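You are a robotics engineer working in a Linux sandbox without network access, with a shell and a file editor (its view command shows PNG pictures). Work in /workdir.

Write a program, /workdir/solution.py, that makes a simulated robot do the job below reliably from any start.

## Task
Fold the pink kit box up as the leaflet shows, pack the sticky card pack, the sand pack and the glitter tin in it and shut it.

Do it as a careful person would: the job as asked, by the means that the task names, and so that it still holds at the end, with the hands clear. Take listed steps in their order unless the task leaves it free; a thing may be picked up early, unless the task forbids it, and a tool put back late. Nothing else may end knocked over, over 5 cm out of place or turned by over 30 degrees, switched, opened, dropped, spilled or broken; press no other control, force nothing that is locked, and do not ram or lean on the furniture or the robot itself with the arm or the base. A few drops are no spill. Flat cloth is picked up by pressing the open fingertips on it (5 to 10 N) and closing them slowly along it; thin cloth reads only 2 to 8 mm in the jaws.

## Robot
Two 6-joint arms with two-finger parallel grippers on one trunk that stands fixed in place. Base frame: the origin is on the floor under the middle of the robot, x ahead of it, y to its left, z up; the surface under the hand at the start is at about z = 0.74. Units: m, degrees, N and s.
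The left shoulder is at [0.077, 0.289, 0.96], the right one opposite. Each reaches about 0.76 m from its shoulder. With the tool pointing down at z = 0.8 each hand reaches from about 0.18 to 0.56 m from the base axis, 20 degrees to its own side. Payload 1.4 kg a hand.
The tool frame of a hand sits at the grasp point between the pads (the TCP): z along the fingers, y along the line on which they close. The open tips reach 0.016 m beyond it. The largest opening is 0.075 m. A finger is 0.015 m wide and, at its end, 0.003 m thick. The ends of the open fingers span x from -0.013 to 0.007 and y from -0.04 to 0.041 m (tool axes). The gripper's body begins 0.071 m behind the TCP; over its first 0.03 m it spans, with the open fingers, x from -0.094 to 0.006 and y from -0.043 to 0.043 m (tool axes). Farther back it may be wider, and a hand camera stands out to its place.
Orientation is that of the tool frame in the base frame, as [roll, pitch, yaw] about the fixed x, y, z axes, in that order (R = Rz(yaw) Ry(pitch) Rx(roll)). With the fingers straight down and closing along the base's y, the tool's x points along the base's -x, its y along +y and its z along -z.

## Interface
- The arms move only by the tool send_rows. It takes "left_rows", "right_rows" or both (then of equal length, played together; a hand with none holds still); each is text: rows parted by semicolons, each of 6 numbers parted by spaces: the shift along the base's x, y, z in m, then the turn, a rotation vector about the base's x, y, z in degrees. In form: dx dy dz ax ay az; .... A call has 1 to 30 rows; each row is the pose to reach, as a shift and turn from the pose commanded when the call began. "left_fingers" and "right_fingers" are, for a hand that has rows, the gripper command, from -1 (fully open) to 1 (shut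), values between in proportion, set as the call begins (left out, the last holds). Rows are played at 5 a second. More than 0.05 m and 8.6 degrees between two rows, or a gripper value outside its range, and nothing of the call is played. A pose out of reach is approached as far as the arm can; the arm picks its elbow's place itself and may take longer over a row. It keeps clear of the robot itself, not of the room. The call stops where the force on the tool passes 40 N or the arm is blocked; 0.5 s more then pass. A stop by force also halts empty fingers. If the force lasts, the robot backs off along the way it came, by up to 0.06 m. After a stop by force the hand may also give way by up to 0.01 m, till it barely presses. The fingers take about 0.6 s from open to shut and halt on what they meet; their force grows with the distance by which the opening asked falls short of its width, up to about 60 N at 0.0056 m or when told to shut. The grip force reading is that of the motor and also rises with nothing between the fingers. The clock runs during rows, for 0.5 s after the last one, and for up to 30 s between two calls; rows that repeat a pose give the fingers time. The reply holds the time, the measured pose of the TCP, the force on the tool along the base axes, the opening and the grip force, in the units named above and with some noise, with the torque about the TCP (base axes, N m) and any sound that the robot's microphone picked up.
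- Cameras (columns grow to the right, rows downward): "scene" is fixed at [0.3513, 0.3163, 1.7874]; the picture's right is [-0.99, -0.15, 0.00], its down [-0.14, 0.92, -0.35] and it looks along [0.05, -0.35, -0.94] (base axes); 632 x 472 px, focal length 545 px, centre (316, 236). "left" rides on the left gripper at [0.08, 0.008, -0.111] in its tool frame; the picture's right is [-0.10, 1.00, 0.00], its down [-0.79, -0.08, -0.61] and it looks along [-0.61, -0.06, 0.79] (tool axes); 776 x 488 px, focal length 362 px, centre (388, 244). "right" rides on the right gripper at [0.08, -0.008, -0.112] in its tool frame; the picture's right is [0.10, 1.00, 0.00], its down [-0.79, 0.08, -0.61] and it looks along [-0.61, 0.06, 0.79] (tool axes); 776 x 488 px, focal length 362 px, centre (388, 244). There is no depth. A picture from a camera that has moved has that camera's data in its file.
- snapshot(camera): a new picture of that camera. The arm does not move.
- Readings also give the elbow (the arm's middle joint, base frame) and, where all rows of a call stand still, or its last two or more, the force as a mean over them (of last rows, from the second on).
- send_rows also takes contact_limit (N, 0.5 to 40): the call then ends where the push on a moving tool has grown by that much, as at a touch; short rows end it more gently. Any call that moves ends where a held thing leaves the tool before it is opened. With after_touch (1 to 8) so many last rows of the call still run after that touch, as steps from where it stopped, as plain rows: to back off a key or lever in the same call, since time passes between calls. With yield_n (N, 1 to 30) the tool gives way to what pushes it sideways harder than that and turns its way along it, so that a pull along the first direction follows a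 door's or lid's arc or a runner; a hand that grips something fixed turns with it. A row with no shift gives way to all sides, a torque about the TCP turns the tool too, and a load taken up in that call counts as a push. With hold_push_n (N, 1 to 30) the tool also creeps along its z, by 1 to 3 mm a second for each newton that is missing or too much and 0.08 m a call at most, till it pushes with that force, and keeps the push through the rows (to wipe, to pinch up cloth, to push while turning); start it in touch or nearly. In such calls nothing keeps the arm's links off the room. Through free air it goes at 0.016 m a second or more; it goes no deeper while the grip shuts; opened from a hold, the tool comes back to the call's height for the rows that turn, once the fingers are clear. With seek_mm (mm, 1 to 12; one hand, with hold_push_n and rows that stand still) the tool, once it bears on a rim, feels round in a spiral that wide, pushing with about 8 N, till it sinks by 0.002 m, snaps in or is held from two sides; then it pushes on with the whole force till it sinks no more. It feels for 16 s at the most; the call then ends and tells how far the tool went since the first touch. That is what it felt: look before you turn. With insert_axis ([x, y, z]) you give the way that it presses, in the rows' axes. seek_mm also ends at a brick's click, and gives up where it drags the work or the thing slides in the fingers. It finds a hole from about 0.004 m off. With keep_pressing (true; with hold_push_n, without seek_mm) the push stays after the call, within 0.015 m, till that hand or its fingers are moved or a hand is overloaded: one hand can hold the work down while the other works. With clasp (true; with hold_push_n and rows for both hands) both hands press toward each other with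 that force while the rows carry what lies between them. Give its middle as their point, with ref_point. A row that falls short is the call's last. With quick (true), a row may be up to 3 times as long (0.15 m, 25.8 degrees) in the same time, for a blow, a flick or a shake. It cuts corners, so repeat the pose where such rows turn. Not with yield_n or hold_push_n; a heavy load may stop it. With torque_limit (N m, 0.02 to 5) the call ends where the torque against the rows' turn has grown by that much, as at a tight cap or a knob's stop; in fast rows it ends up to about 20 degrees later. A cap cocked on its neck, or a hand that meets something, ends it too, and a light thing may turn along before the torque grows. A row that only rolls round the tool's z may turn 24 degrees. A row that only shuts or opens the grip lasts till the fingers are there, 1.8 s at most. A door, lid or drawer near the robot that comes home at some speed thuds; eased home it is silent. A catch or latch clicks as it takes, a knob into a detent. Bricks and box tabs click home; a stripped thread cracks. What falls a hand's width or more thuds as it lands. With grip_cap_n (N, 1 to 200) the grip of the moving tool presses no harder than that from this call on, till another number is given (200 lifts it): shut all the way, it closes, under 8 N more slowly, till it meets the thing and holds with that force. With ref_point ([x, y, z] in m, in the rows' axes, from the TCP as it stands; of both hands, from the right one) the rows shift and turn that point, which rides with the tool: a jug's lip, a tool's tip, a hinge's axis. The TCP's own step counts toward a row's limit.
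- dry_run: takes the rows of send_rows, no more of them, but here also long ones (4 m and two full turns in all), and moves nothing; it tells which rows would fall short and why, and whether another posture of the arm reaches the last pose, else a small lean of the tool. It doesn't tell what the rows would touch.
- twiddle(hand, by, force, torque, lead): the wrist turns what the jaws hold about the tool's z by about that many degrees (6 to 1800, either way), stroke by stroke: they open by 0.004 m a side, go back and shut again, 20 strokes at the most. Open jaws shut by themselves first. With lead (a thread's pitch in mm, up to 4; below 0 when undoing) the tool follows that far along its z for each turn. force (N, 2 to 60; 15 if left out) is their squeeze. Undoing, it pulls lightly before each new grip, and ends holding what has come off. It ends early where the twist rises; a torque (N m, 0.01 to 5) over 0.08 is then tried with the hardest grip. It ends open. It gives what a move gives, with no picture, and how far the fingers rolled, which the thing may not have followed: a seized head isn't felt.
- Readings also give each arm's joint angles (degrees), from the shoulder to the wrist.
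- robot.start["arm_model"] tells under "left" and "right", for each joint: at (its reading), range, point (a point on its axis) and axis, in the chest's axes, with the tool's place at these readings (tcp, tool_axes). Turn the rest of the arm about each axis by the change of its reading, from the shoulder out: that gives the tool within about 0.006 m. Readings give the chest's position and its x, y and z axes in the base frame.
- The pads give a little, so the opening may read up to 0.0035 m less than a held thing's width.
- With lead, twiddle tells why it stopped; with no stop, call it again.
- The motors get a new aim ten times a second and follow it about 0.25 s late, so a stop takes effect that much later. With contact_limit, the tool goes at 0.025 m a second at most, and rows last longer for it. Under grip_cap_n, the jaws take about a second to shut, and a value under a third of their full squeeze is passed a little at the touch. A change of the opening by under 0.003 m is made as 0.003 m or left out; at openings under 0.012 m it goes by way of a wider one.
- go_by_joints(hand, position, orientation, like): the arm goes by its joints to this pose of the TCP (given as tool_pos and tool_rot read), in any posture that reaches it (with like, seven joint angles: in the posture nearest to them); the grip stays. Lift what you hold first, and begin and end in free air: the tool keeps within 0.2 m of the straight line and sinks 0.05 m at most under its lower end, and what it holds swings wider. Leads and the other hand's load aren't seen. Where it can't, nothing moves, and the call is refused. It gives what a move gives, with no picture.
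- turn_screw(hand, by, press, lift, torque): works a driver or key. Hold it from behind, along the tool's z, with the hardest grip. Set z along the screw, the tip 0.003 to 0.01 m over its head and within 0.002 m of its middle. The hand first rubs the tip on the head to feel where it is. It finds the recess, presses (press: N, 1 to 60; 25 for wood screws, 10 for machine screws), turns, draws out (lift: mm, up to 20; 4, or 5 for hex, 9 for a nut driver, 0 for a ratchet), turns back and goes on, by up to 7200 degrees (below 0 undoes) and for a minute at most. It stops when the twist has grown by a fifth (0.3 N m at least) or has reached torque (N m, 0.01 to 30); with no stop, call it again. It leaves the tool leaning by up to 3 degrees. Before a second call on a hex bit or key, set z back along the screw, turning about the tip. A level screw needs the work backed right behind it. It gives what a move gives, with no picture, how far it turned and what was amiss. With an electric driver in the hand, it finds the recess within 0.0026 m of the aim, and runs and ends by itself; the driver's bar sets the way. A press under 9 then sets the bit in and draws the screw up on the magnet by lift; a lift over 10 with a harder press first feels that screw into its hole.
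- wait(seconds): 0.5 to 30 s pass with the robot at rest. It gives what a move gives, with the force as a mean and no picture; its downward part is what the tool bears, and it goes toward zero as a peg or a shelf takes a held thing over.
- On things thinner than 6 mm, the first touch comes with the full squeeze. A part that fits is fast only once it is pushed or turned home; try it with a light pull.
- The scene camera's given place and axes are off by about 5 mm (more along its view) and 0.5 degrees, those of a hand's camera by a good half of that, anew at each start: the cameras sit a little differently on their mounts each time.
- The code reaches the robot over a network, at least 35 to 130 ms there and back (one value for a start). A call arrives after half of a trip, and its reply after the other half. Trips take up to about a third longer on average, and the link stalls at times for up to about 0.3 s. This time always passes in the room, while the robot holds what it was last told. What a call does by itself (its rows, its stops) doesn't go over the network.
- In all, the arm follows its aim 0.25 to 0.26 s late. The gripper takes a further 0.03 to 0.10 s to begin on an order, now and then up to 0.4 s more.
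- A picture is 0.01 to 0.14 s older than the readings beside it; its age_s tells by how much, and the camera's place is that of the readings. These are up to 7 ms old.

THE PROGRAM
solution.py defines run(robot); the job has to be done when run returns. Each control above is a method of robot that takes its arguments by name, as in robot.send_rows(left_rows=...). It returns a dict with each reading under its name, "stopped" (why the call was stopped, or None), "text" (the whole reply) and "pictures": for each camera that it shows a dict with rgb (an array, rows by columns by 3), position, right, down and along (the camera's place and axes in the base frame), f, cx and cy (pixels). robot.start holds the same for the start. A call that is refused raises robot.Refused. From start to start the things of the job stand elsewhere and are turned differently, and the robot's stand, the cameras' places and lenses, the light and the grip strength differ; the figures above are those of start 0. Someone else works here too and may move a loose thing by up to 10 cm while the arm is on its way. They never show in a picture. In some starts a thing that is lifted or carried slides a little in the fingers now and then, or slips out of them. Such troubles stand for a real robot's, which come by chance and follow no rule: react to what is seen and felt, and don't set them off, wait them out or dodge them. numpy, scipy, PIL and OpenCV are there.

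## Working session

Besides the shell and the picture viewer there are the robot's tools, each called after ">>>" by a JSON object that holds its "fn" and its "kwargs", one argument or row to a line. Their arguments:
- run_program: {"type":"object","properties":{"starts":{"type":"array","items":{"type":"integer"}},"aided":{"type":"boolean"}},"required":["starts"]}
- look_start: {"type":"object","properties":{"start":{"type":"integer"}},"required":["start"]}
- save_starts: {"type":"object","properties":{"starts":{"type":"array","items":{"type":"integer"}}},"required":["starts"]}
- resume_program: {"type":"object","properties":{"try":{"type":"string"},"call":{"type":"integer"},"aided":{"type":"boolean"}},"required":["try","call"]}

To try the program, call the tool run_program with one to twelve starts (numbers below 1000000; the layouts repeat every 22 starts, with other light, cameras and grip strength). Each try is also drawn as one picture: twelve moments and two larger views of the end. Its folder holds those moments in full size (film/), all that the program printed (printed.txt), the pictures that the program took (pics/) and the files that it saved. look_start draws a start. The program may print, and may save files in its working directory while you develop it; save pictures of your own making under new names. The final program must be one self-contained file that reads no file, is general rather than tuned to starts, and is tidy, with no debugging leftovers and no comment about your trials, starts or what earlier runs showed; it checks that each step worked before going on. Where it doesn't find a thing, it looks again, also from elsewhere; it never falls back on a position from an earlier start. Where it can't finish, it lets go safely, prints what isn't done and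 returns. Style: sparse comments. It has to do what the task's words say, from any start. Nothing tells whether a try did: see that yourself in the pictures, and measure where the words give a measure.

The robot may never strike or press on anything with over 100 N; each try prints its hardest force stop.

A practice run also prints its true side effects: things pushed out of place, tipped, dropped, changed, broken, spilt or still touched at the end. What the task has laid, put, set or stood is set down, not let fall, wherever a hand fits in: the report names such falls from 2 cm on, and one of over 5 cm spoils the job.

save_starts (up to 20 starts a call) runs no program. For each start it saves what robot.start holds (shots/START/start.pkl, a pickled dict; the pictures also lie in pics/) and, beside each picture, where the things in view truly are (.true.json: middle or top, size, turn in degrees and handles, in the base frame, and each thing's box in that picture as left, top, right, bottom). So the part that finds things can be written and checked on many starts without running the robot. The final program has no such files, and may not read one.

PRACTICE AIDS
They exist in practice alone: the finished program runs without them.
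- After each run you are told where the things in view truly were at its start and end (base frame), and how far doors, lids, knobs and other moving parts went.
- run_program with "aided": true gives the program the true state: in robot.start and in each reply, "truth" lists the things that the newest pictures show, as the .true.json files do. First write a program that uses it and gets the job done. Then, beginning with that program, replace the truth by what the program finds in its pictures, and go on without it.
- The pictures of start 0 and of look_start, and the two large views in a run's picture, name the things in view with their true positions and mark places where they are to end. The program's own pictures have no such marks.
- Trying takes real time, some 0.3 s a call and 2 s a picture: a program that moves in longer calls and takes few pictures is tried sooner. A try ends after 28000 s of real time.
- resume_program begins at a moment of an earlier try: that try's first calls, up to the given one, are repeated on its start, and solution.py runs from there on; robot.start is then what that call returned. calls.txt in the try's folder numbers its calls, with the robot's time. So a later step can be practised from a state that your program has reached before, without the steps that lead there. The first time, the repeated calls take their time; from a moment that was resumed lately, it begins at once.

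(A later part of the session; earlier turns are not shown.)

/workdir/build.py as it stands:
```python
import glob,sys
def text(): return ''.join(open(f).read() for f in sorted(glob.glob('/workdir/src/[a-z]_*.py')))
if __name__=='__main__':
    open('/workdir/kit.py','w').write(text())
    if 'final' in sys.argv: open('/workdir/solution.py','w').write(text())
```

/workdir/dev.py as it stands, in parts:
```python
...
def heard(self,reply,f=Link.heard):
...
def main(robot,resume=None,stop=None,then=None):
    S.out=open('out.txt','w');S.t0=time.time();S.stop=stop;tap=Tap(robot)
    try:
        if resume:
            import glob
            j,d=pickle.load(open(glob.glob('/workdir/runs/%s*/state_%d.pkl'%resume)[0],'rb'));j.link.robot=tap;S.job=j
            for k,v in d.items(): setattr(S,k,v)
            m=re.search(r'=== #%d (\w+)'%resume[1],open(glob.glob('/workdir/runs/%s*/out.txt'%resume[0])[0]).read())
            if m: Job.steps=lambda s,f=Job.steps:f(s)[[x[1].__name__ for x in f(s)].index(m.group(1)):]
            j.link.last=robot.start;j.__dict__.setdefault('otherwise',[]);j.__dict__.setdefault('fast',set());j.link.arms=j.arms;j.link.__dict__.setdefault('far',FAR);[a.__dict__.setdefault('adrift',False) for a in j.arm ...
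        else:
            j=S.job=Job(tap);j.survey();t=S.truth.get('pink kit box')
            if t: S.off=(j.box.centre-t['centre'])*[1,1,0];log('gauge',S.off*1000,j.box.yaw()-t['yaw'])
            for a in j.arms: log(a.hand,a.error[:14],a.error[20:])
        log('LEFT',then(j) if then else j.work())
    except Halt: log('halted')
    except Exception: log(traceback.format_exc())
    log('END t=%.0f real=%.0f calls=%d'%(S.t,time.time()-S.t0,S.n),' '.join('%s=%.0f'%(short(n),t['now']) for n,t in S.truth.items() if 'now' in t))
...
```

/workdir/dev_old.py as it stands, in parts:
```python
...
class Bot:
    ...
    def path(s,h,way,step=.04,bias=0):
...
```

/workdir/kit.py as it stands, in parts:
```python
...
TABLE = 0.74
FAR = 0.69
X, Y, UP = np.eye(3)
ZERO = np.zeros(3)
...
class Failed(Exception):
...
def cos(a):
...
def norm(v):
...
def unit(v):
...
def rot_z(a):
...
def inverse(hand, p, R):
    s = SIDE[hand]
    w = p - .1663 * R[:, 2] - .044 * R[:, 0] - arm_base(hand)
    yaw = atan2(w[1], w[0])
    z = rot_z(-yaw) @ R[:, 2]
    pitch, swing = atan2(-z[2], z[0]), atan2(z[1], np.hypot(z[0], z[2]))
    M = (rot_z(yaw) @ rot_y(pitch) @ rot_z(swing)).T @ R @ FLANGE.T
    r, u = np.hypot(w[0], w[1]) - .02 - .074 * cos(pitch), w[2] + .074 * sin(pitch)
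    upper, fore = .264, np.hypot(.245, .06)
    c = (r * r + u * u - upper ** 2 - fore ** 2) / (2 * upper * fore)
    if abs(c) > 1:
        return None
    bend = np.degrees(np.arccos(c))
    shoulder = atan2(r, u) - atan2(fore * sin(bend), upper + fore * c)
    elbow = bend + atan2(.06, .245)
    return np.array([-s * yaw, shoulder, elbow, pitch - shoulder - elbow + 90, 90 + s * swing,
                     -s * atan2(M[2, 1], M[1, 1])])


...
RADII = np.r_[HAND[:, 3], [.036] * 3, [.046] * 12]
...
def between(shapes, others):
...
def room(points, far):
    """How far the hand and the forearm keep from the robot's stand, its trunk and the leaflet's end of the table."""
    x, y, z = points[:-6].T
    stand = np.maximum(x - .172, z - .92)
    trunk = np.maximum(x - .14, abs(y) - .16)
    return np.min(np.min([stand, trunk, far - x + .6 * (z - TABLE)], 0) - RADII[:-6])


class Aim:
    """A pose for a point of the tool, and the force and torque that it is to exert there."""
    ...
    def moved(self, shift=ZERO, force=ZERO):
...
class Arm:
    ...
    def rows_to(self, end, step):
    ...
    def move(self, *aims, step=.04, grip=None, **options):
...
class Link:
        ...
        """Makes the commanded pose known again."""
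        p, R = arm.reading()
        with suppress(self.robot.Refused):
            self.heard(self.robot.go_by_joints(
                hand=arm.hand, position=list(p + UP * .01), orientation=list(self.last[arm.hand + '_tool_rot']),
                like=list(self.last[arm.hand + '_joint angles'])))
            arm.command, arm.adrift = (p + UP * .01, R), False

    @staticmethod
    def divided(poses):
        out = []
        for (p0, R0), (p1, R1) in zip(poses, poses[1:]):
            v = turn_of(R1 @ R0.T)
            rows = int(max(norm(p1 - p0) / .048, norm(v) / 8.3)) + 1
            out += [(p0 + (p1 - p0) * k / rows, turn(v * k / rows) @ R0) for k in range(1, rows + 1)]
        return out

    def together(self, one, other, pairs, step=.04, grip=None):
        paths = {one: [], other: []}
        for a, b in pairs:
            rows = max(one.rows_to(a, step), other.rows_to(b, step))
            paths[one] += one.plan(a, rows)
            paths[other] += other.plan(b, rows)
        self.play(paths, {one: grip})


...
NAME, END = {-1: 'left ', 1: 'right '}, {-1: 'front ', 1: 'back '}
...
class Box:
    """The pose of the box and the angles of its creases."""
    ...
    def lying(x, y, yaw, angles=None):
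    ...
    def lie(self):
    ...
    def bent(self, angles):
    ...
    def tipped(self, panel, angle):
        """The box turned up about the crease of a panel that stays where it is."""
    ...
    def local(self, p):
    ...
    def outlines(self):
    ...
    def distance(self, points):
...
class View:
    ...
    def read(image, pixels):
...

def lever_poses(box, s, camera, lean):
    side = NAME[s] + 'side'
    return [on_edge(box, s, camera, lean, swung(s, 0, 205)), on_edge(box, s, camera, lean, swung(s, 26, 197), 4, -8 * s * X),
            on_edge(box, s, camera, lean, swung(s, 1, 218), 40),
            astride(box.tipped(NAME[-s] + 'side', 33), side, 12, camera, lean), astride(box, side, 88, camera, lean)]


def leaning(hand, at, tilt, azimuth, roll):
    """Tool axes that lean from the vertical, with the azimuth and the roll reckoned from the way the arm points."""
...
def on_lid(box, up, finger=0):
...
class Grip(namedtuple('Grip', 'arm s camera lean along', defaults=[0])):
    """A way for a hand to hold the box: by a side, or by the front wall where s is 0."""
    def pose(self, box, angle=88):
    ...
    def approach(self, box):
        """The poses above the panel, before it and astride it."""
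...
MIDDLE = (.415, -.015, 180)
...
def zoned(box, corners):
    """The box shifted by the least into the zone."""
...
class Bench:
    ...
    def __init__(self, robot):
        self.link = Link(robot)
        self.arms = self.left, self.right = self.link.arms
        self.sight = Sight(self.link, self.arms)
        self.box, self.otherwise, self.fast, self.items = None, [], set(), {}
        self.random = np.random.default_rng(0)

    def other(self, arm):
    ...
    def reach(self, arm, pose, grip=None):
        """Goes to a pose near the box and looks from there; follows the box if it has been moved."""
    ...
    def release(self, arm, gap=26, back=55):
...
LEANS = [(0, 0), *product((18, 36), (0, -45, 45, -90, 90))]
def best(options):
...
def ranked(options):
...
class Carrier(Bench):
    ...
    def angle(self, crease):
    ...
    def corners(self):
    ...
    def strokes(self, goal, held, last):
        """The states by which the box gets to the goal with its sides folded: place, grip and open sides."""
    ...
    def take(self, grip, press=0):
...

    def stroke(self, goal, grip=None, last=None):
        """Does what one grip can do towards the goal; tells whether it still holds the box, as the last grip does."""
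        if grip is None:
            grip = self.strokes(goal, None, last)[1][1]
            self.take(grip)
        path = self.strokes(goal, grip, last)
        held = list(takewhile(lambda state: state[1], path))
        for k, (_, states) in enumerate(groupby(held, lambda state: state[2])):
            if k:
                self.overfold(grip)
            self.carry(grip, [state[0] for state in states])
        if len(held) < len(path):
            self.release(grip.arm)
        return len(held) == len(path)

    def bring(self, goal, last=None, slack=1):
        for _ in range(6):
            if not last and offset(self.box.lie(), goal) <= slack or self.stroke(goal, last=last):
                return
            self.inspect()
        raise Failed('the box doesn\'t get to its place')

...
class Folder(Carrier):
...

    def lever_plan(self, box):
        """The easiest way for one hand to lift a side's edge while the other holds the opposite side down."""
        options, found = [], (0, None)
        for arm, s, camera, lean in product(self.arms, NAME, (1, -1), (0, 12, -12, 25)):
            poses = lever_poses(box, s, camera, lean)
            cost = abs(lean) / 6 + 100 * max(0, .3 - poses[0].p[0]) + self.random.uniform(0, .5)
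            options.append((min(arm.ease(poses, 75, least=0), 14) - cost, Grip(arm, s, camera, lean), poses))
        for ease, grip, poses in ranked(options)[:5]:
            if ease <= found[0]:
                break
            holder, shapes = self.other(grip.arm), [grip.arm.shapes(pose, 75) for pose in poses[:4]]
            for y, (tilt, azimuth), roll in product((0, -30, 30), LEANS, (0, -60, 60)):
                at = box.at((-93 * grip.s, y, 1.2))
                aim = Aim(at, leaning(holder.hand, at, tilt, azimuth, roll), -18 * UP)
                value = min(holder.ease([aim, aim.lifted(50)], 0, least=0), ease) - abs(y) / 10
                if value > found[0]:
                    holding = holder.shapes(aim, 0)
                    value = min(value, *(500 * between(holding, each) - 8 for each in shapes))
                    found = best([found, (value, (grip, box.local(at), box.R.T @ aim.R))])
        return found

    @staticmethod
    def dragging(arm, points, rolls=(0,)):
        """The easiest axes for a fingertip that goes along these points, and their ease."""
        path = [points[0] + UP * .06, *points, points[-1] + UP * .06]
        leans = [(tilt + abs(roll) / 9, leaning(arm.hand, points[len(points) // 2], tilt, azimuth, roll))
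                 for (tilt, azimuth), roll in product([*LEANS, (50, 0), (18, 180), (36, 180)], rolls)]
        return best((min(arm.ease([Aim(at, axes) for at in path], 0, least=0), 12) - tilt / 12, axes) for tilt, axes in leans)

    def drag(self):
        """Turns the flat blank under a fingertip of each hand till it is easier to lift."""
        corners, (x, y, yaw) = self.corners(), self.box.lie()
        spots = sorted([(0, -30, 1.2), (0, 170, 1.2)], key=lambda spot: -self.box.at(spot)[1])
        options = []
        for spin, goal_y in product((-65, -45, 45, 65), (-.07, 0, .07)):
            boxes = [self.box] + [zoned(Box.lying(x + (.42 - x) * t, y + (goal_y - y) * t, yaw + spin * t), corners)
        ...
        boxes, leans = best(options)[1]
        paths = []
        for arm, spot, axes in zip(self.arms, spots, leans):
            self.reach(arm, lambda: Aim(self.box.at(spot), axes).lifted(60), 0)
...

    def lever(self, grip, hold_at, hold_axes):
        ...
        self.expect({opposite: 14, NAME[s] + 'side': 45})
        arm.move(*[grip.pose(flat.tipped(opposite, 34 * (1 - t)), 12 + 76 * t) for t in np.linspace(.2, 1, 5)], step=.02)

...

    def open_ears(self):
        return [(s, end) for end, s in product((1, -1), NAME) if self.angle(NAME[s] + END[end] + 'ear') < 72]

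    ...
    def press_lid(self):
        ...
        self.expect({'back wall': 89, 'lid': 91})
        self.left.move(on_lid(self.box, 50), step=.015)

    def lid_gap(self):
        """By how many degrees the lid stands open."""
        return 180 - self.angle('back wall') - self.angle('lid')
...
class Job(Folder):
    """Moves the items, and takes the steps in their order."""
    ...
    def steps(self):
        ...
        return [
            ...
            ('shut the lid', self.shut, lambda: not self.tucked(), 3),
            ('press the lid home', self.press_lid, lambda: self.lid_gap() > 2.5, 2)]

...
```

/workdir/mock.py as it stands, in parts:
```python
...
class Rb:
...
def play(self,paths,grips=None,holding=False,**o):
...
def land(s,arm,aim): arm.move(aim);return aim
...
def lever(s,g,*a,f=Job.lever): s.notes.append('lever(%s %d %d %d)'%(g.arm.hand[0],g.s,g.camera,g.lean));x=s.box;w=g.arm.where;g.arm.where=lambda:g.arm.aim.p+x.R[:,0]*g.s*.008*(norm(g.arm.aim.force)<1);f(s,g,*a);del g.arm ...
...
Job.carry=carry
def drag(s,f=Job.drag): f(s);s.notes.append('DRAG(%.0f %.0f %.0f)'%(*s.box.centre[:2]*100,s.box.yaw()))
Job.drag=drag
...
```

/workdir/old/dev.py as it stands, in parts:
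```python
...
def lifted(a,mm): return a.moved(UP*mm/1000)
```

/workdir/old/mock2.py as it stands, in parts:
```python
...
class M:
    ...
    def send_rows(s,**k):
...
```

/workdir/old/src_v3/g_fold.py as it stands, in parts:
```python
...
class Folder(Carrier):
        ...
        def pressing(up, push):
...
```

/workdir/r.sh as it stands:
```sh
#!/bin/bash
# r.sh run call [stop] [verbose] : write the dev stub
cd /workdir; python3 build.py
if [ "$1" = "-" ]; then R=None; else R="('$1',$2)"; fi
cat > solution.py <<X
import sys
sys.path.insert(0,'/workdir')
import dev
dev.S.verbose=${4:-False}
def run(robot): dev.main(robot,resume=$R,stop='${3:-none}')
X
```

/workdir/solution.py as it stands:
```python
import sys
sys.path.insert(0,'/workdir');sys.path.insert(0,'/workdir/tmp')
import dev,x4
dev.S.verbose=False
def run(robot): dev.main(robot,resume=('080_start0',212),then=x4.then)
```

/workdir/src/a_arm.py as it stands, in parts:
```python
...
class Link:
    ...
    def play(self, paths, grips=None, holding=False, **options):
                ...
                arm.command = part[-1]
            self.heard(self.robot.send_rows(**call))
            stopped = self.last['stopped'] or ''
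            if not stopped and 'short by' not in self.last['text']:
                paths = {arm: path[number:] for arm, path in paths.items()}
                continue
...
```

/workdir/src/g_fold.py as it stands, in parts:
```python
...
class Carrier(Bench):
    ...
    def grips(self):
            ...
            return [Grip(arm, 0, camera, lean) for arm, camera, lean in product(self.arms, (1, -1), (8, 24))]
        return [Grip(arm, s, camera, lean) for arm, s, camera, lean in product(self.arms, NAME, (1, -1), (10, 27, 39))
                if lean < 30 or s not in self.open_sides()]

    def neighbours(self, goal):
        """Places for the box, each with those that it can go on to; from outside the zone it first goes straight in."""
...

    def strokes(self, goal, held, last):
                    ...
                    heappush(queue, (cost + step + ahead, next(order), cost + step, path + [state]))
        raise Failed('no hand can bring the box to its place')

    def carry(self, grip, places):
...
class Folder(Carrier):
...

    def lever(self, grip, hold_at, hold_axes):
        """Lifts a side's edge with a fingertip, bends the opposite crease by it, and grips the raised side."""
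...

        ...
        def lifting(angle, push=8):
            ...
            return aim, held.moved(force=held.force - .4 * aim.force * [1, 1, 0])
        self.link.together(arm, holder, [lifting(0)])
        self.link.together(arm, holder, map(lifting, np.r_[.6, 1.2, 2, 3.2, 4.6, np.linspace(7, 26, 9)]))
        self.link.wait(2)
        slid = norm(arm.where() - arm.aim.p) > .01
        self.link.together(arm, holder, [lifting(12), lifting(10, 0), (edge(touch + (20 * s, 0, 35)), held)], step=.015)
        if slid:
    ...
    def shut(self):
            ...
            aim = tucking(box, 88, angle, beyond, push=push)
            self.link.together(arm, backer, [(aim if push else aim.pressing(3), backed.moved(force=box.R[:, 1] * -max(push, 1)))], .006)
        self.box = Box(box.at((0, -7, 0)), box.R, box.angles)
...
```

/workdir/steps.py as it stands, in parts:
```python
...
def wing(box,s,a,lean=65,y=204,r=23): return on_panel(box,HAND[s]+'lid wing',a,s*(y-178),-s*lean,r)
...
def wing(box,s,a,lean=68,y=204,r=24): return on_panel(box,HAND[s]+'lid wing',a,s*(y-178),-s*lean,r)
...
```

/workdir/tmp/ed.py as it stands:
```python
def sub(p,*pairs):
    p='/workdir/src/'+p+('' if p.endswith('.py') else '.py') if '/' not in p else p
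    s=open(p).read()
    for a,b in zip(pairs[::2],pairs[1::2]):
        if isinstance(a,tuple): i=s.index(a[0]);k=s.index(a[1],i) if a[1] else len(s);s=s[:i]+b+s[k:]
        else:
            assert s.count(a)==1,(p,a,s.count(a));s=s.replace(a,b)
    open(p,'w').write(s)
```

View /workdir/tmp/a.png

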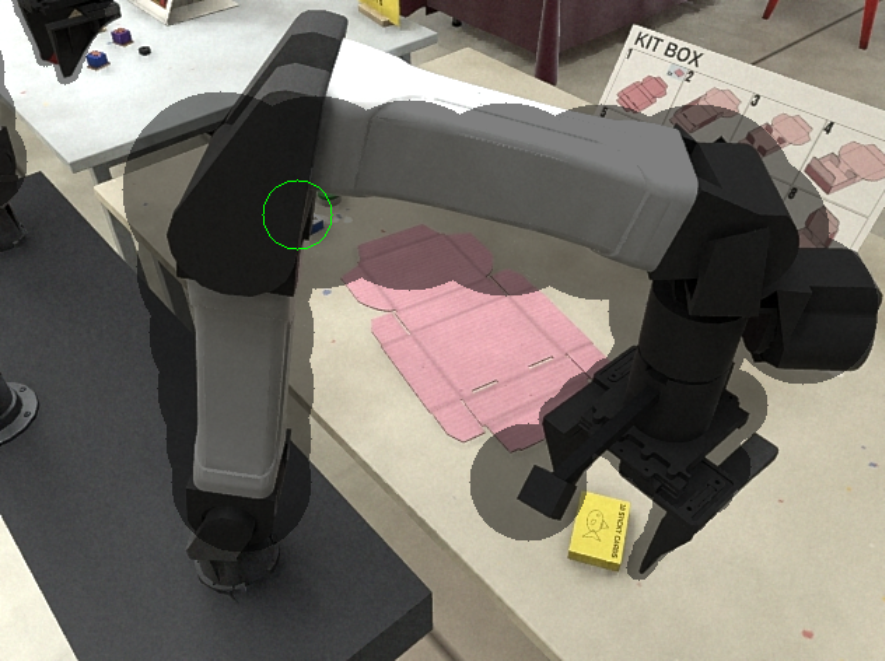

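```bash
cd /workdir && python3 - <<'E'
import sys;sys.path.insert(0,'tmp')
from ed import sub
sub('g_fold',
("    def lever_plan(self, box):","    @staticmethod\n    def dragging"),
'''    def lever_plan(self, box):
        """The easiest way for one hand to lift a side's edge while the other holds the opposite side down."""
        options, found = [], (0, None)
        for s in NAME:
            x, _, z = np.vstack(levered(box, s, 36).outlines()).T
            if np.any((x < STAND + .005) & (z > TABLE + .025)):
                continue
            for arm, camera, lean in product(self.arms, (1, -1), (0, 12, -12, 25)):
                poses = lever_poses(box, s, camera, lean)
                cost = abs(lean) / 6 + 100 * max(0, .3 - poses[0].p[0]) + self.random.uniform(0, .5)
                options.append((min(arm.ease(poses, 75, least=0), 14) - cost, Grip(arm, s, camera, lean), poses))
        for ease, grip, poses in ranked(options)[:5]:
            if ease <= found[0]:
                break
            holder, shapes = self.other(grip.arm), [grip.arm.shapes(pose, 75) for pose in poses[:4]]
            for y, (tilt, azimuth), roll in product((0, -30, 30), LEANS, (0, -60, 60)):
                at = box.at((-93 * grip.s, y, 1.2))
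                aim = Aim(at, leaning(holder.hand, at, tilt, azimuth, roll), -18 * UP)
                value = min(holder.ease([aim, aim.lifted(50)], 0, least=0), ease) - abs(y) / 10
                if value > found[0]:
                    holding = holder.shapes(aim, 0)
                    above = holding[0][:, 2] > TABLE + .03
                    value = min(value, *(500 * between(holding, each) - 8 for each in shapes), *(
                        800 * np.min((levered(box, grip.s, angle).distance(holding[0]) - RADII)[above]) - 2 for angle in (24, 36)))
                    found = best([found, (value, (grip, box.local(at), box.R.T @ aim.R))])
        return found

''',
("    def drag(self):","        paths = []\n"),
'''    def drag_plan(self):
        """Where the blank goes, and for each hand the spot that its fingertip presses on and its axes."""
        corners, (x, y, yaw), found = self.corners(), self.box.lie(), (-np.inf, None)
        for spin, goal_x, goal_y in product((0, -25, 25, -45, 45, -65, 65), (.42, .48), (-.07, 0, .07)):
            boxes = [self.box] + [zoned(Box.lying(x + (goal_x - x) * t, y + (goal_y - y) * t, yaw + spin * t), corners)
                                  for t in np.linspace(.1, 1, 10)]
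            cost, gain = abs(spin) / 30 + 10 * np.hypot(goal_x - x, goal_y - y), cache(lambda: self.lever_plan(boxes[7])[0])
            for spots in permutations([(0, -30, 1.2), (0, 170, 1.2)]), permutations([(-60, 20, 1.2), (60, 20, 1.2)]):
                spots = max(spots, key=lambda pair: self.box.at(pair[0])[1])
                eases, leans = zip(*[self.dragging(arm, [box.at(spot) for box in boxes[::2]]) for arm, spot in zip(self.arms, spots)])
                if min(eases) > max(0, found[0] + cost):
                    gap = min(between(*[arm.shapes(Aim(box.at(spot), axes), 0) for arm, spot, axes in zip(self.arms, spots, leans)])
                              for box in boxes[::2])
                    ease = min(*eases, 500 * gap - 12)
                    if ease > max(0, found[0] + cost):
                        found = best([found, (min(ease, gain() - 4 * (gain() < 2)) - cost, (boxes, spots, leans))])
        if found[1] is None:
            raise Failed('the hands can\\'t turn the blank')
        return found[1]

    def drag(self):
        """Slides the flat blank under a fingertip of each hand to where it is easier to lift."""
        boxes, spots, leans = self.drag_plan()
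''',
("        arm.move(*[grip.pose(flat.tipped(opposite, 34 * (1 - t))","    def open_ears"),
'''        arm.move(*[grip.pose(flat.tipped(opposite, 34 * (1 - t)), 12 + 76 * t).lifted(4) for t in np.linspace(.2, 1, 5)],
                 grip.pose(flat, 48).lifted(4), step=.02)
        self.release(arm, 30, 40)

    def fold_sides(self):
        lower, higher = sorted(self.angle(name + 'side') for name in NAME.values())
        if lower > 6 or higher > 30:
            return self.stroke(MIDDLE)
        ease, plan = self.lever_plan(self.box)
        if ease < 2:
            return self.drag()
        self.lever(*plan)

''',
("    def stroke(self, goal, grip=None, last=None):","        path = self.strokes(goal, grip, last)"),
'''    def stroke(self, goal, last=None):
        """Does what one grip can do towards the goal; tells whether it still holds the box, as the last grip does."""
        grip = self.strokes(goal, None, last)[1][1]
        self.take(grip)
''',
"self.stroke(goal, last=last)","self.stroke(goal, last)",
"""        self.left.move(on_lid(self.box, 50), step=.015)

    def lid_gap""","""        self.left.move(on_lid(self.box, 50), step=.015)
        self.pressed = True

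    def lid_gap""")
sub('d_poses',"def lever_poses(",'''def levered(box, s, angle):
    """The blank while that side is lifted; the lid rides up on its lower wing."""
    return box.tipped(NAME[-s] + 'side', angle).bent({'back wall': angle / 3.6})


def lever_poses(''')
sub('a_arm',"FAR = 0.69\n","STAND, FAR = 0.172, 0.69\n","x - .172, z","x - STAND, z")
sub('f_bench',"self.box, self.otherwise, self.fast, self.items = None, [], set(), {}","self.box, self.otherwise, self.fast, self.items, self.pressed = None, [], set(), {}, False")
sub('h_pack',"lambda: self.lid_gap() > 2.5, 2)","lambda: not self.pressed or self.lid_gap() > 6, 3)")
E
python3 build.py; sed -i "s/j.__dict__.setdefault('otherwise',\[\]);/j.__dict__.setdefault('pressed',False);/" dev.py
(time python3 mock.py 'range(0,22,2)' '(1,2)') > tmp/m1.txt 2>&1 & (time python3 mock.py 'range(1,22,2)' '(1,2)') > tmp/m2.txt 2>&1; wait; cat tmp/m1.txt tmp/m2.txt
```

```text
0 [  0.51  -0.08 -17.  ] [] [62, 480] 9s DRAG(37 -7 -49) lever(r 1 -1 25) r1(37 -7 -49)0 r1(37 -12 -135)6 l-1(42 -2 180)3 l-1(42 -2 180)0
2 [  0.46   0.06 -57.  ] [] [50, 393] 8s lever(l -1 -1 0) r1(46 6 -57)0 r1(46 6 -57)0 l-1(41 3 -150)9 l-1(41 3 -150)0
4 [  0.51  -0.07 -25.  ] [] [64, 469] 8s DRAG(35 -7 -57) lever(r 1 -1 25) r1(33 -9 -75)1 r1(37 -12 -135)4 l-1(42 -2 180)3 l-1(42 -2 180)0
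6 [  0.47  -0.12 -41.  ] [] [64, 465] 7s DRAG(34 -8 -58) lever(r 1 -1 12) r1(33 -9 -75)1 r1(37 -12 -135)4 l-1(42 -2 180)3 l-1(42 -2 180)0
8 [  0.43   0.01 -87.  ] [] [56, 434] 15s lever(r 1 -1 0) l-1(40 11 -150)8 l-1(43 11 135)5 fold_sides 13s l1(43 11 75)4 l1(43 7 135)4
10 [ 0.4  -0.05 69.  ] gave up [4, 34] 14s 
  FAIL the hands can't turn the blank fold_sides:1655>drag:1594>drag_plan:1589 
  FAIL the hands can't turn the blank fold_sides:1655>drag:1594>drag_plan:1589 
  FAIL the hands can't turn the blank fold_sides:1655>drag:1594>drag_plan:1589
12 [   0.45   -0.12 -113.  ] [] [54, 410] 2s lever(r 1 -1 0) r1(33 -9 -75)6 r1(37 -12 -135)4 l-1(42 -2 180)3 l-1(42 -2 180)0
14 [   0.48    0.01 -132.  ] gave up [20, 172] 1s lever(r 1 -1 0) 
  FAIL no hand can bring the box to its place fold_sides:1652>stroke:1509>strokes:1463 
  FAIL no hand can bring the box to its place fold_sides:1652>stroke:1509>strokes:1463 
  FAIL no hand can bring the box to its place fold_sides:1652>stroke:1509>strokes:1463
16 [  0.35   0.   -87.  ] [] [54, 402] 4s lever(l -1 -1 -12) r1(33 -9 -75)3 r1(37 -12 -135)4 l-1(42 -2 180)3 l-1(42 -2 180)0
18 [  0.36  -0.02 -93.  ] [] [54, 408] 2s lever(l -1 -1 0) r1(33 -9 -75)3 r1(37 -12 -135)4 l-1(42 -2 180)3 l-1(42 -2 180)0
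20 [  0.42  -0.01 107.  ] gave up [40, 369] 11s DRAG(43 -5 107) DRAG(46 -2 152) lever(l 1 1 -12) 
  FAIL no hand can bring the box to its place fold_sides:1652>stroke:1509>strokes:1463 
  FAIL no hand can bring the box to its place fold_sides:1652>stroke:1509>strokes:1463 
  FAIL no hand can bring the box to its place fold_sides:1652>stroke:1509>strokes:1463

real	1m22.570s
user	1m21.472s
sys	0m0.128s
1 [  0.42  -0.04 -92.  ] [] [54, 405] 3s lever(l -1 -1 0) r1(33 -9 -75)4 r1(37 -12 -135)4 l-1(42 -2 180)3 l-1(42 -2 180)0
3 [   0.34   -0.06 -117.  ] [] [76, 533] 23s DRAG(37 -7 -134) lever(l -1 -1 25) l-1(40 3 -180)3 l-1(37 3 150)2 fold_sides 13s r-1(43 7 105)3 l1(43 11 90)1 l1(43 11 120)2
5 [  0.47   0.08 131.  ] [] [54, 433] 3s lever(l 1 1 0) l1(43 11 75)5 l1(43 11 120)3 r-1(42 -2 180)4 r-1(42 -2 180)0
7 [  0.51  -0.12 -10.  ] [] [74, 573] 12s DRAG(46 -4 22) lever(r -1 1 -12) r-1(40 -1 45)2 l1(43 3 75)2 l1(44 3 90)1 r-1(42 -2 180)6 r-1(42 -2 180)0
9 [  0.41   0.01 -61.  ] [] [54, 411] 3s lever(l -1 -1 -12) r1(34 -1 -60)3 r1(37 -12 -135)5 l-1(42 -2 180)3 l-1(42 -2 180)0
11 [ 0.4  -0.17 69.  ] [] [64, 536] 12s DRAG(43 -0 114) lever(l 1 1 0) l1(43 11 75)3 l1(43 7 90)1 r-1(42 -2 180)6 r-1(42 -2 180)0
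13 [ 0.4  -0.12 29.  ] [] [74, 550] 16s DRAG(45 -9 29) lever(r -1 1 -12) r-1(40 -1 45)3 fold_sides 10s l1(43 3 75)2 l1(44 3 90)1 r-1(42 -2 180)6 r-1(42 -2 180)0
15 [ 0.5   0.07 99.  ] [] [54, 397] 5s lever(l 1 1 0) l1(43 11 90)3 l1(43 11 105)1 r-1(42 -2 180)5 r-1(42 -2 180)0
17 [  0.48  -0.17 -11.  ] [] [74, 547] 13s DRAG(38 -10 -42) lever(r 1 -1 25) r1(40 -5 0)3 r1(37 -5 30)2 l1(43 -5 105)5 r-1(42 -2 180)5 r-1(42 -2 180)0
19 [  0.38  -0.   -74.  ] [] [54, 393] 3s lever(r 1 -1 0) r1(34 -1 -60)3 r1(37 -12 -135)5 l-1(42 -2 180)3 l-1(42 -2 180)0
21 [  0.31  -0.12 -78.  ] gave up [4, 33] 12s 
  FAIL the hands can't turn the blank fold_sides:1655>drag:1594>drag_plan:1589 
  FAIL the hands can't turn the blank fold_sides:1655>drag:1594>drag_plan:1589 
  FAIL the hands can't turn the blank fold_sides:1655>drag:1594>drag_plan:1589

real	1m44.737s
user	1m44.337s
sys	0m0.128s
```

```bash
cd /workdir && cat > tmp/t1.py <<'E'
import sys;sys.path.insert(0,'/workdir')
from mock import *
j=Job(Rb(0))
for place in [(.481,.011,-132),(.46,-.02,152)]:
    print(place)
    for arm,s,camera in product(j.arms,NAME,(1,-1)):
        r=[]
        for lean in (-12,0,10,27,39):
            g=Grip(arm,s,camera,lean);box=Box.lying(*place,{n+'side':48 for n in NAME.values()})
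            r.append([round(arm.ease([p],30)) for p in g.approach(box)+[g.pose(box)]])
        if max(map(min,r))>-20: print(arm.hand,s,camera,r)
E
python3 tmp/t1.py
```

```text
(0.481, 0.011, -132)
left -1 -1 [[-99, -99, -99, -99], [-99, -99, -99, -99], [-99, -99, -99, -99], [-99, -99, -99, 42], [34, 34, 28, 33]]
left 1 -1 [[-99, -99, -99, -99], [-99, -99, -99, -99], [-99, -99, -99, 13], [-10, -8, -1, 14], [-18, -15, -6, 6]]
right 1 1 [[-6, -7, -1, 12], [2, 4, 1, 18], [9, 11, 6, 14], [-5, -5, 0, 5], [-22, -22, -14, -3]]
right 1 -1 [[25, 27, 28, 29], [22, 19, 18, 36], [12, 14, 11, 28], [0, 1, 3, 17], [-7, -8, -1, 12]]
(0.46, -0.02, 152)
left 1 1 [[9, 10, 10, 24], [2, 0, -1, 19], [-6, -7, -6, 15], [-16, -18, -14, 6], [-23, -24, -14, -2]]
left 1 -1 [[-23, -22, -15, 11], [-16, -18, -14, 12], [-10, -9, -11, 13], [5, 2, -1, 19], [11, 11, 9, 26]]
right 1 1 [[-99, -99, -99, -99], [-9, -8, -1, 19], [-18, -16, -8, 17], [-24, -25, -15, 5], [-23, -25, -15, 0]]
```

```bash
cd /workdir && python3 - <<'E'
import sys;sys.path.insert(0,'tmp')
from ed import sub
s=open('src/g_fold.py').read()
i=s.index("    @staticmethod\n    def dragging");k=s.index("    def lever(self")
s=s[:i]+s[k:];open('src/g_fold.py','w').write(s)
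sub('g_fold',"    def neighbours(self, goal):",'''    @staticmethod
    def dragging(arm, points, rolls=(0,)):
        """The easiest axes for a fingertip that goes along these points, and their ease."""
        path = [points[0] + UP * .06, *points, points[-1] + UP * .06]
        leans = [(tilt + abs(roll) / 9, leaning(arm.hand, points[len(points) // 2], tilt, azimuth, roll))
                 for (tilt, azimuth), roll in product([*LEANS, (50, 0), (18, 180), (36, 180)], rolls)]
        return best((min(arm.ease([Aim(at, axes) for at in path], 0, least=0), 12) - tilt / 12, axes) for tilt, axes in leans)

    def drag_plan(self, gain, spins):
        """The way that the box slides, and the fingertips that press on it: each with its arm, its spot and its axes."""
        corners, (x, y, yaw), found = self.corners(), self.box.lie(), (-np.inf, None)
        spots = sorted([(0, -30, 1.2), (0, 170, 1.2)], key=lambda spot: -self.box.at(spot)[1])
        for spin, goal_x, goal_y in product(spins, (.42, .48), (-.07, 0, .07)):
            boxes = [self.box] + [zoned(Box.lying(x + (goal_x - x) * t, y + (goal_y - y) * t, yaw + spin * t), corners)
                                  for t in np.linspace(.1, 1, 10)]
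            distance = norm(boxes[-1].centre - self.box.centre)
            cost, worth = abs(spin) / 30 + 10 * distance, cache(lambda: gain(boxes[7]))
            for team in [list(zip(self.arms, spots))] if spin else [[(arm, (0, 0, 1.2))] for arm in self.arms] * bool(distance > .03):
                eases, leans = zip(*[self.dragging(arm, [box.at(spot) for box in boxes[::2]]) for arm, spot in team])
                ease, fingers = min(eases), [(*member, axes) for member, axes in zip(team, leans)]
                if ease > 0 and spin:
                    ease = min(ease, *(500 * between(*[arm.shapes(Aim(box.at(spot), axes), 0) for arm, spot, axes in fingers]) - 12
                                       for box in boxes[::2]))
                if ease > max(0, found[0] + cost):
                    found = best([found, (min(ease, worth()) - cost, (boxes, fingers))])
        if found[1] is None:
            raise Failed('the hands can\\'t slide the box')
        return found[1]

    def drag(self, gain, spins=(0,)):
        """Slides the box under one fingertip, or turns it under two, to where the gain is greatest."""
        boxes, fingers = self.drag_plan(gain, spins)
        paths = {}
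        for arm, spot, axes in fingers:
            self.reach(arm, lambda: Aim(self.box.at(spot), axes).lifted(60), 0)
            start = self.land(arm, Aim(self.box.at(spot), axes))
            arm.move(start.pressing(9))
            shifts = np.array([box.at(spot) - boxes[0].at(spot) for box in boxes])
            pulls = 5.4 * unit(np.gradient(shifts, axis=0)) - 9 * UP
            paths[arm] = [start.moved(shift, pull) for shift, pull in zip(shifts, pulls)] + [start.moved(shifts[-1])]
        self.link.together(paths, zip(*paths.values()), .012)
        self.box = Box.lying(*boxes[7].lie(), self.box.angles)
        self.link.together(paths, [[arm.aim.lifted(60) for arm in paths]])

    def neighbours(self, goal):''',
"        raise Failed('no hand can bring the box to its place')\n","        return None\n",
"""        grip = self.strokes(goal, None, last)[1][1]
        self.take(grip)
        path = self.strokes(goal, grip, last)
""","""        path = self.strokes(goal, None, last)
        if path is None:
            return self.drag(lambda box: -100 * norm(box.centre[:2] - goal[:2]))
        grip = path[1][1]
        self.take(grip)
        path = self.strokes(goal, grip, last) or path[1:]
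""",
"(1, -1), (10, 27, 39))","(1, -1), (0, 10, 27, 39))",
"            return self.drag()\n","            return self.drag(lambda box: self.lever_plan(box)[0] or -5, (0, -25, 25, -45, 45, -65, 65))\n",
"self.link.together(arm, holder, [lifting(0)])","self.link.together((arm, holder), [lifting(0)])",
"self.link.together(arm, holder, map(","self.link.together((arm, holder), map(",
"self.link.together(arm, holder, [lifting(12)","self.link.together((arm, holder), [lifting(12)",
"self.link.together(arm, backer, [","self.link.together((arm, backer), [")
sub('a_arm',("    def together(self",None),'''    def together(self, arms, stages, step=.04):
        """Moves the arms in step; each stage has an aim for each."""
        paths = {arm: [] for arm in arms}
        for aims in stages:
            rows = max(arm.rows_to(aim, step) for arm, aim in zip(arms, aims))
            for arm, aim in zip(arms, aims):
                paths[arm] += arm.plan(aim, rows)
        self.play(paths)
''')
E
python3 build.py; sed -i "s/def drag(s,f=Job.drag): f(s);s.notes.append('DRAG(/def drag(s,*a,f=Job.drag): f(s,*a);s.notes.append('DRAG(/" mock.py
(time python3 mock.py 'range(0,22,2)' '(1,2)') > tmp/m1.txt 2>&1 & (time python3 mock.py 'range(1,22,2)' '(1,2)') > tmp/m2.txt 2>&1; wait; cat tmp/m1.txt tmp/m2.txt
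```

```text
0 [  0.51  -0.08 -17.  ] [] [62, 480] 9s DRAG(37 -7 -49) lever(r 1 -1 25) r1(37 -7 -49)0 r1(37 -12 -135)6 l-1(42 -2 180)3 l-1(42 -2 180)0
2 [  0.46   0.06 -57.  ] [] [50, 386] 16s lever(l -1 -1 0) r1(46 6 -57)0 r1(46 6 -57)0 fold_sides 14s l-1(37 3 -135)8 l-1(37 3 -135)0
4 [  0.51  -0.07 -25.  ] [] [62, 469] 6s DRAG(35 -7 -57) lever(r 1 -1 12) r1(35 -7 -57)0 r1(37 -5 -135)5 l-1(42 -2 180)3 l-1(42 -2 180)0
6 [  0.47  -0.12 -41.  ] [] [69, 484] 8s DRAG(38 -8 -41) lever(r 1 -1 25) r1(34 -9 -60)2 r1(34 -9 -60)0 r1(37 -5 -135)5 l-1(42 -2 180)3 l-1(42 -2 180)0
8 [  0.43   0.01 -87.  ] [] [54, 403] 5s lever(r 1 -1 0) r1(34 -9 -60)6 r1(37 -5 -135)5 l-1(42 -2 180)3 l-1(42 -2 180)0
10 [ 0.4  -0.05 69.  ] [] [91, 754] 27s DRAG(43 -6 69) DRAG(43 -2 69) DRAG(46 1 23) DRAG(46 -5 23) lever(r -1 1 -12) r-1(43 3 75)4 fold_sides 16s l1(43 3 75)0 l1(44 3 90)1 r-1(42 -2 180)6 r-1(42 -2 180)0
12 [   0.45   -0.12 -113.  ] [] [54, 413] 3s lever(r 1 -1 0) r1(34 -13 -60)7 r1(37 -12 -135)5 l-1(42 -2 180)3 l-1(42 -2 180)0
14 [   0.48    0.01 -132.  ] [] [64, 484] 24s lever(r 1 -1 0) r1(40 1 -132)2 fold_sides 22s r1(43 -9 150)7 r1(37 -5 -135)5 l-1(42 -2 180)3 l-1(42 -2 180)0
16 [  0.35   0.   -87.  ] [] [54, 404] 5s lever(l -1 -1 -12) r1(34 -9 -60)4 r1(37 -5 -135)5 l-1(42 -2 180)3 l-1(42 -2 180)0
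18 [  0.36  -0.02 -93.  ] [] [54, 411] 5s lever(l -1 -1 0) r1(34 -9 -60)3 r1(37 -5 -135)5 l-1(42 -2 180)3 l-1(42 -2 180)0
20 [  0.42  -0.01 107.  ] [] [70, 593] 11s DRAG(42 4 152) DRAG(46 6 152) lever(l 1 1 -12) l1(43 11 75)5 l1(43 11 105)2 r-1(42 -2 180)5 r-1(42 -2 180)0

real	1m58.057s
user	1m56.649s
sys	0m0.113s
1 [  0.42  -0.04 -92.  ] [] [54, 408] 4s lever(l -1 -1 0) r1(34 -9 -60)4 r1(37 -5 -135)5 l-1(42 -2 180)3 l-1(42 -2 180)0
3 [   0.34   -0.06 -117.  ] ['fold the sides'] [65, 518] 22s DRAG(34 -2 -117) DRAG(34 -5 -117) DRAG(34 -2 -117) DRAG(34 -5 -117) DRAG(34 -2 -117) DRAG(34 -5 -117) DRAG(34 -2 -117) DRAG(44 -5 -162) DRAG(36 3 -131)
5 [  0.47   0.08 131.  ] [] [54, 433] 5s lever(l 1 1 0) l1(43 11 75)5 l1(43 11 120)3 r-1(42 -2 180)4 r-1(42 -2 180)0
7 [  0.51  -0.12 -10.  ] [] [74, 597] 19s DRAG(46 -4 22) lever(r -1 1 -12) r-1(43 3 60)3 fold_sides 14s l1(43 3 75)1 l1(44 3 90)1 r-1(42 -2 180)6 r-1(42 -2 180)0
9 [  0.41   0.01 -61.  ] [] [54, 411] 7s lever(l -1 -1 -12) r1(34 -1 -60)3 r1(37 -12 -135)5 l-1(42 -2 180)3 l-1(42 -2 180)0
11 [ 0.4  -0.17 69.  ] [] [91, 757] 28s DRAG(43 -10 69) DRAG(43 -3 69) DRAG(46 1 23) DRAG(46 -5 23) lever(r -1 1 -12) r-1(43 3 75)4 fold_sides 16s l1(43 3 75)0 l1(44 3 90)1 r-1(42 -2 180)6 r-1(42 -2 180)0
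13 [ 0.4  -0.12 29.  ] [] [71, 539] 22s DRAG(45 -4 29) lever(r -1 1 -12) r-1(40 -1 45)2 fold_sides 16s l1(43 3 75)2 l1(44 3 90)1 r-1(42 -2 180)6 r-1(42 -2 180)0
15 [ 0.5   0.07 99.  ] [] [54, 397] 7s lever(l 1 1 0) l1(43 11 90)3 l1(43 11 105)1 r-1(42 -2 180)5 r-1(42 -2 180)0
17 [  0.48  -0.17 -11.  ] [] [72, 525] 10s DRAG(38 -10 -42) lever(r 1 -1 25) r1(34 -9 -60)2 r1(34 -9 -60)0 r1(37 -5 -135)5 l-1(42 -2 180)3 l-1(42 -2 180)0
19 [  0.38  -0.   -74.  ] [] [54, 397] 3s lever(r 1 -1 0) r1(34 -9 -60)4 r1(37 -5 -135)5 l-1(42 -2 180)3 l-1(42 -2 180)0
21 [  0.31  -0.12 -78.  ] [] [79, 562] 10s DRAG(33 -9 -78) DRAG(37 -7 -46) lever(r 1 -1 25) r1(34 -9 -60)1 r1(34 -9 -60)0 r1(37 -5 -135)5 l-1(42 -2 180)3 l-1(42 -2 180)0

real	2m16.965s
user	2m14.847s
sys	0m0.165s
```

```bash
cd /workdir && cat > tmp/t2.py <<'E'
import sys;sys.path.insert(0,'/workdir')
from mock import *
j=Job(Rb(0));t=time.time()
for yaw in eval(sys.argv[1]):
    s='%4d '%yaw
    for x in (.34,.38,.42,.46,.50):
        for y in (-.12,-.06,0,.06):
            b=Box.lying(x,y,yaw);P=np.vstack(b.outlines());e=j.lever_plan(b)[0]
            s+='%2s%s'%('%d'%e if e else '.','*' if P[:,0].max()>.68 or P[:,1].max()>.30 or P[:,1].min()<-.37 else ' ')
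        s+='| '
    print(s,flush=True)
print(time.time()-t)
E
python3 tmp/t2.py 'range(-180,0,15)' > tmp/m1.txt & python3 tmp/t2.py 'range(0,180,15)' > tmp/m2.txt; wait; cat tmp/m1.txt tmp/m2.txt
```

```text
-180  .* .  .  . |  .* .  .  . |  .* .  .  . |  .* .  .  . |  .* .  .  . | 
-165  .* .  .  . |  .* .  .  . |  .* .  .  . |  .* .  .  . |  .* 3  .  . | 
-150  .* .  .  . |  .* .  .  . |  3* 2  3  . |  8*11  9  . |  0*10* 9* 6*| 
-135  5  8  4  5 |  9  4  1  7 | 11 11 11  9 | 13*13*13*10*| 10*11*13*10*| 
-120  9 13 12  9 | 11 11 11  9 | 13*13*13*11*| 13*13*13*13*| 13*13*13* 9*| 
-105  .  .  .  . | 13 13 13 13 | 13*13*13*13*| 13*13*13*11*| 13*13*11*11*| 
 -90  .  .  .  . | 13 12 13 12 | 13*13*13*13*| 13*13*11*13*| 12*11*11*11*| 
 -75  .  .  .  . | 13 13 13 13 | 12*13*13*13*| 11*11*13*13*|  9*11*11*13*| 
 -60  9  9 12 13 | 11 10 11 11 |  9*11*13*13*|  9*13*13*13*|  .* 9*13*13*| 
 -45  1  5  4  8 |  9  7  1  4 |  6  9 11 11 |  0*10*13*13*|  .*10*13*11*| 
 -30  .  .  .  .*|  .  .  .  .*|  .  .  3  2*|  .  .  9 11*|  .* 6* 9*10*| 
 -15  .  .  .  .*|  .  .  .  .*|  .  .  .  .*|  .  .  .  .*|  .  .  .  3*| 
19.83106827735901
   0  .  .  .  .*|  .  .  .  .*|  .  .  .  .*|  .  .  .  .*|  .  .  .  .*| 
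  15  .  .  .  .*|  .  .  .  .*|  .  .  .  .*|  .  .  .  .*|  .  3  .  .*| 
  30  .  .  .  .*|  .  .  .  .*|  3  2  3  .*|  8 11  9  .*|  0 10  9  6*| 
  45  .  .  .  . |  .  .  .  . | 11 11 11  5 | 13 13 13  9 | 10 11 13 10 | 
  60  .  .  .  . |  .  .  .  . | 13 13 13 11 | 13 13 13 13 | 13 13 13  9 | 
  75  .  .  .  . |  .  .  .  . |  .  .  .  . | 13 13 13 11 | 13 13 11 11 | 
  90  .  .  .  . |  .  .  .  . |  .  .  .  . | 13 13 11 13 | 11 11 11 11 | 
 105  .  .  .  . |  .  .  .  . |  .  .  .  . |  1 11 13 13 |  9 11 11 13 | 
 120  .  .  .  . |  .  .  .  . |  4 11 13 13 |  9 13 13 13 |  .  9 13 13 | 
 135  .  .  .  . |  .  .  .  . |  0  5 11 11 |  1 10 13 13 |  . 10 13 11 | 
 150  .* .  .  . |  .* .  .  . |  .* .  3  2 |  .* .  9 11 |  0* 6  9 10 | 
 165  .* .  .  . |  .* .  .  . |  .* .  .  . |  .* .  .  . |  .* .  .  3 | 
12.360069274902344
```

```bash
cd /workdir && python3 - <<'E'
import sys;sys.path.insert(0,'tmp')
from ed import sub
sub('g_fold',("        corners, (x, y, yaw), found = self.corners()","            cost, worth"),
'''        middle, yaw, found = self.box.at(BLANK_MIDDLE), self.box.yaw(), (-np.inf, None)
        spots = sorted([(0, -30, 1.2), (0, 170, 1.2)], key=lambda spot: -self.box.at(spot)[1])
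        for spin, x, y in product(spins, (.4, .43, .46), (-.08, -.02, .03)):
            shift = np.array([x, y, middle[2]]) - middle
            boxes = [Box(middle + shift * t - rot_z(yaw + spin * t) @ BLANK_MIDDLE / 1000, rot_z(yaw + spin * t), self.box.angles)
                     for t in np.linspace(0, 1, 11)]
''',"abs(spin) / 30 + 10 * distance,","abs(spin) / 30 + 10 * norm(shift),","bool(distance > .03)","bool(norm(shift) > .04)",
"self.box = Box.lying(*boxes[7].lie(), self.box.angles)","self.box = boxes[7]",
"self.lever_plan(box)[0] or -5,","self.lever_plan(box)[0] or -8 * abs(cos(box.yaw())),")
sub('b_box',"CARD = 2.4\n","CARD = 2.4\nBLANK_MIDDLE = np.array([0, 56., 0])\n")
E
python3 build.py
(time python3 mock.py '[0,4,6,10,20,21]' '(1,2)') > tmp/m1.txt 2>&1 & (time python3 mock.py '[3,7,11,13,17]' '(1,2)') > tmp/m2.txt 2>&1; wait; cat tmp/m1.txt tmp/m2.txt
```

```text
0 [  0.51  -0.08 -17.  ] [] [74, 588] 22s DRAG(44 -6 -49) lever(l -1 -1 -12) l-1(33 -13 -90)7 fold_sides 16s r1(34 -13 -60)2 r1(37 -12 -135)5 l-1(42 -2 180)3 l-1(42 -2 180)0
4 [  0.51  -0.07 -25.  ] [] [74, 582] 22s DRAG(44 -3 -42) lever(l -1 -1 -12) l-1(34 7 -60)5 fold_sides 17s r1(37 -1 -45)2 r1(37 -5 -135)6 l-1(42 -2 180)3 l-1(42 -2 180)0
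6 [  0.47  -0.12 -41.  ] [] [69, 491] 9s DRAG(40 -8 -41) lever(r 1 -1 25) r1(34 -9 -60)3 r1(34 -9 -60)0 r1(37 -5 -135)5 l-1(42 -2 180)3 l-1(42 -2 180)0
10 [ 0.4  -0.05 69.  ] [] [61, 466] 10s DRAG(46 -4 69) lever(r -1 1 0) l1(43 3 75)3 l1(44 3 90)1 r-1(42 -2 180)6 r-1(42 -2 180)0
20 [  0.42  -0.01 107.  ] [] [61, 490] 12s DRAG(44 -5 107) lever(l 1 1 0) l1(43 3 75)4 l1(44 3 90)1 fold_sides 8s r-1(42 -2 180)6 r-1(42 -2 180)0
21 [  0.31  -0.12 -78.  ] [] [61, 443] 6s DRAG(36 -10 -78) lever(r 1 -1 0) r1(34 -9 -60)2 r1(37 -5 -135)5 l-1(42 -2 180)3 l-1(42 -2 180)0

real	1m21.787s
user	1m21.564s
sys	0m0.092s
3 [   0.34   -0.06 -117.  ] [] [71, 506] 20s DRAG(35 -2 -117) lever(l -1 -1 0) l-1(33 -9 -90)3 fold_sides 16s r1(34 -9 -60)2 r1(37 -5 -135)5 l-1(42 -2 180)3 l-1(42 -2 180)0
7 [  0.51  -0.12 -10.  ] [] [74, 585] 24s DRAG(44 -4 -42) lever(l -1 -1 -12) l-1(34 7 -60)6 fold_sides 17s r1(37 -1 -45)2 r1(37 -5 -135)6 l-1(42 -2 180)3 l-1(42 -2 180)0
11 [ 0.4  -0.17 69.  ] [] [61, 466] 11s DRAG(46 -12 69) lever(r -1 1 0) l1(43 -5 60)3 l1(44 3 90)2 r-1(42 -2 180)6 r-1(42 -2 180)0
13 [ 0.4  -0.12 29.  ] [] [71, 545] 20s DRAG(44 -8 29) lever(r -1 1 -12) r-1(43 -1 60)2 fold_sides 14s l1(43 3 75)1 l1(44 3 90)1 r-1(42 -2 180)6 r-1(42 -2 180)0
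17 [  0.48  -0.17 -11.  ] [] [72, 581] 22s DRAG(47 -10 21) lever(r -1 1 -12) r-1(43 3 75)4 fold_sides 15s l1(43 3 75)0 l1(44 3 90)1 r-1(42 -2 180)6 r-1(42 -2 180)0

real	1m37.024s
user	1m35.777s
sys	0m0.096s
```

```bash
cd /workdir && python3 - <<'E'
import sys;sys.path.insert(0,'tmp')
from ed import sub
sub('a_arm',"""                arm.command = part[-1]
            self.heard(self.robot.send_rows(**call))
""","""                ends[arm] = part[-1]
            self.heard(self.robot.send_rows(**call))
            for arm in ends:
                arm.command = ends[arm]
""","            call = dict(options)\n","            call, ends = dict(options), {}\n")
E
grep -n "def heard" -A3 dev.py | head -5
python3 - <<'E'
import re
s=open('/workdir/src/a_arm.py').read()
s=s.replace("""            self.heard(self.robot.send_rows(**call))
            for arm in ends:
                arm.command = ends[arm]
""","""            reply = self.robot.send_rows(**call)
            for arm in ends:
                arm.command = ends[arm]
            self.heard(reply)
""")
open('/workdir/src/a_arm.py','w').write(s)
E
./r.sh - 0
```

```text
32:def heard(self,reply,f=Link.heard):
33-    f(self,reply);name,hands,r=S.last;j=S.job;who=caller();ch=changes();s=''
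34-    for a in j.arms:
35-        if a.hand in hands and j.box:
```

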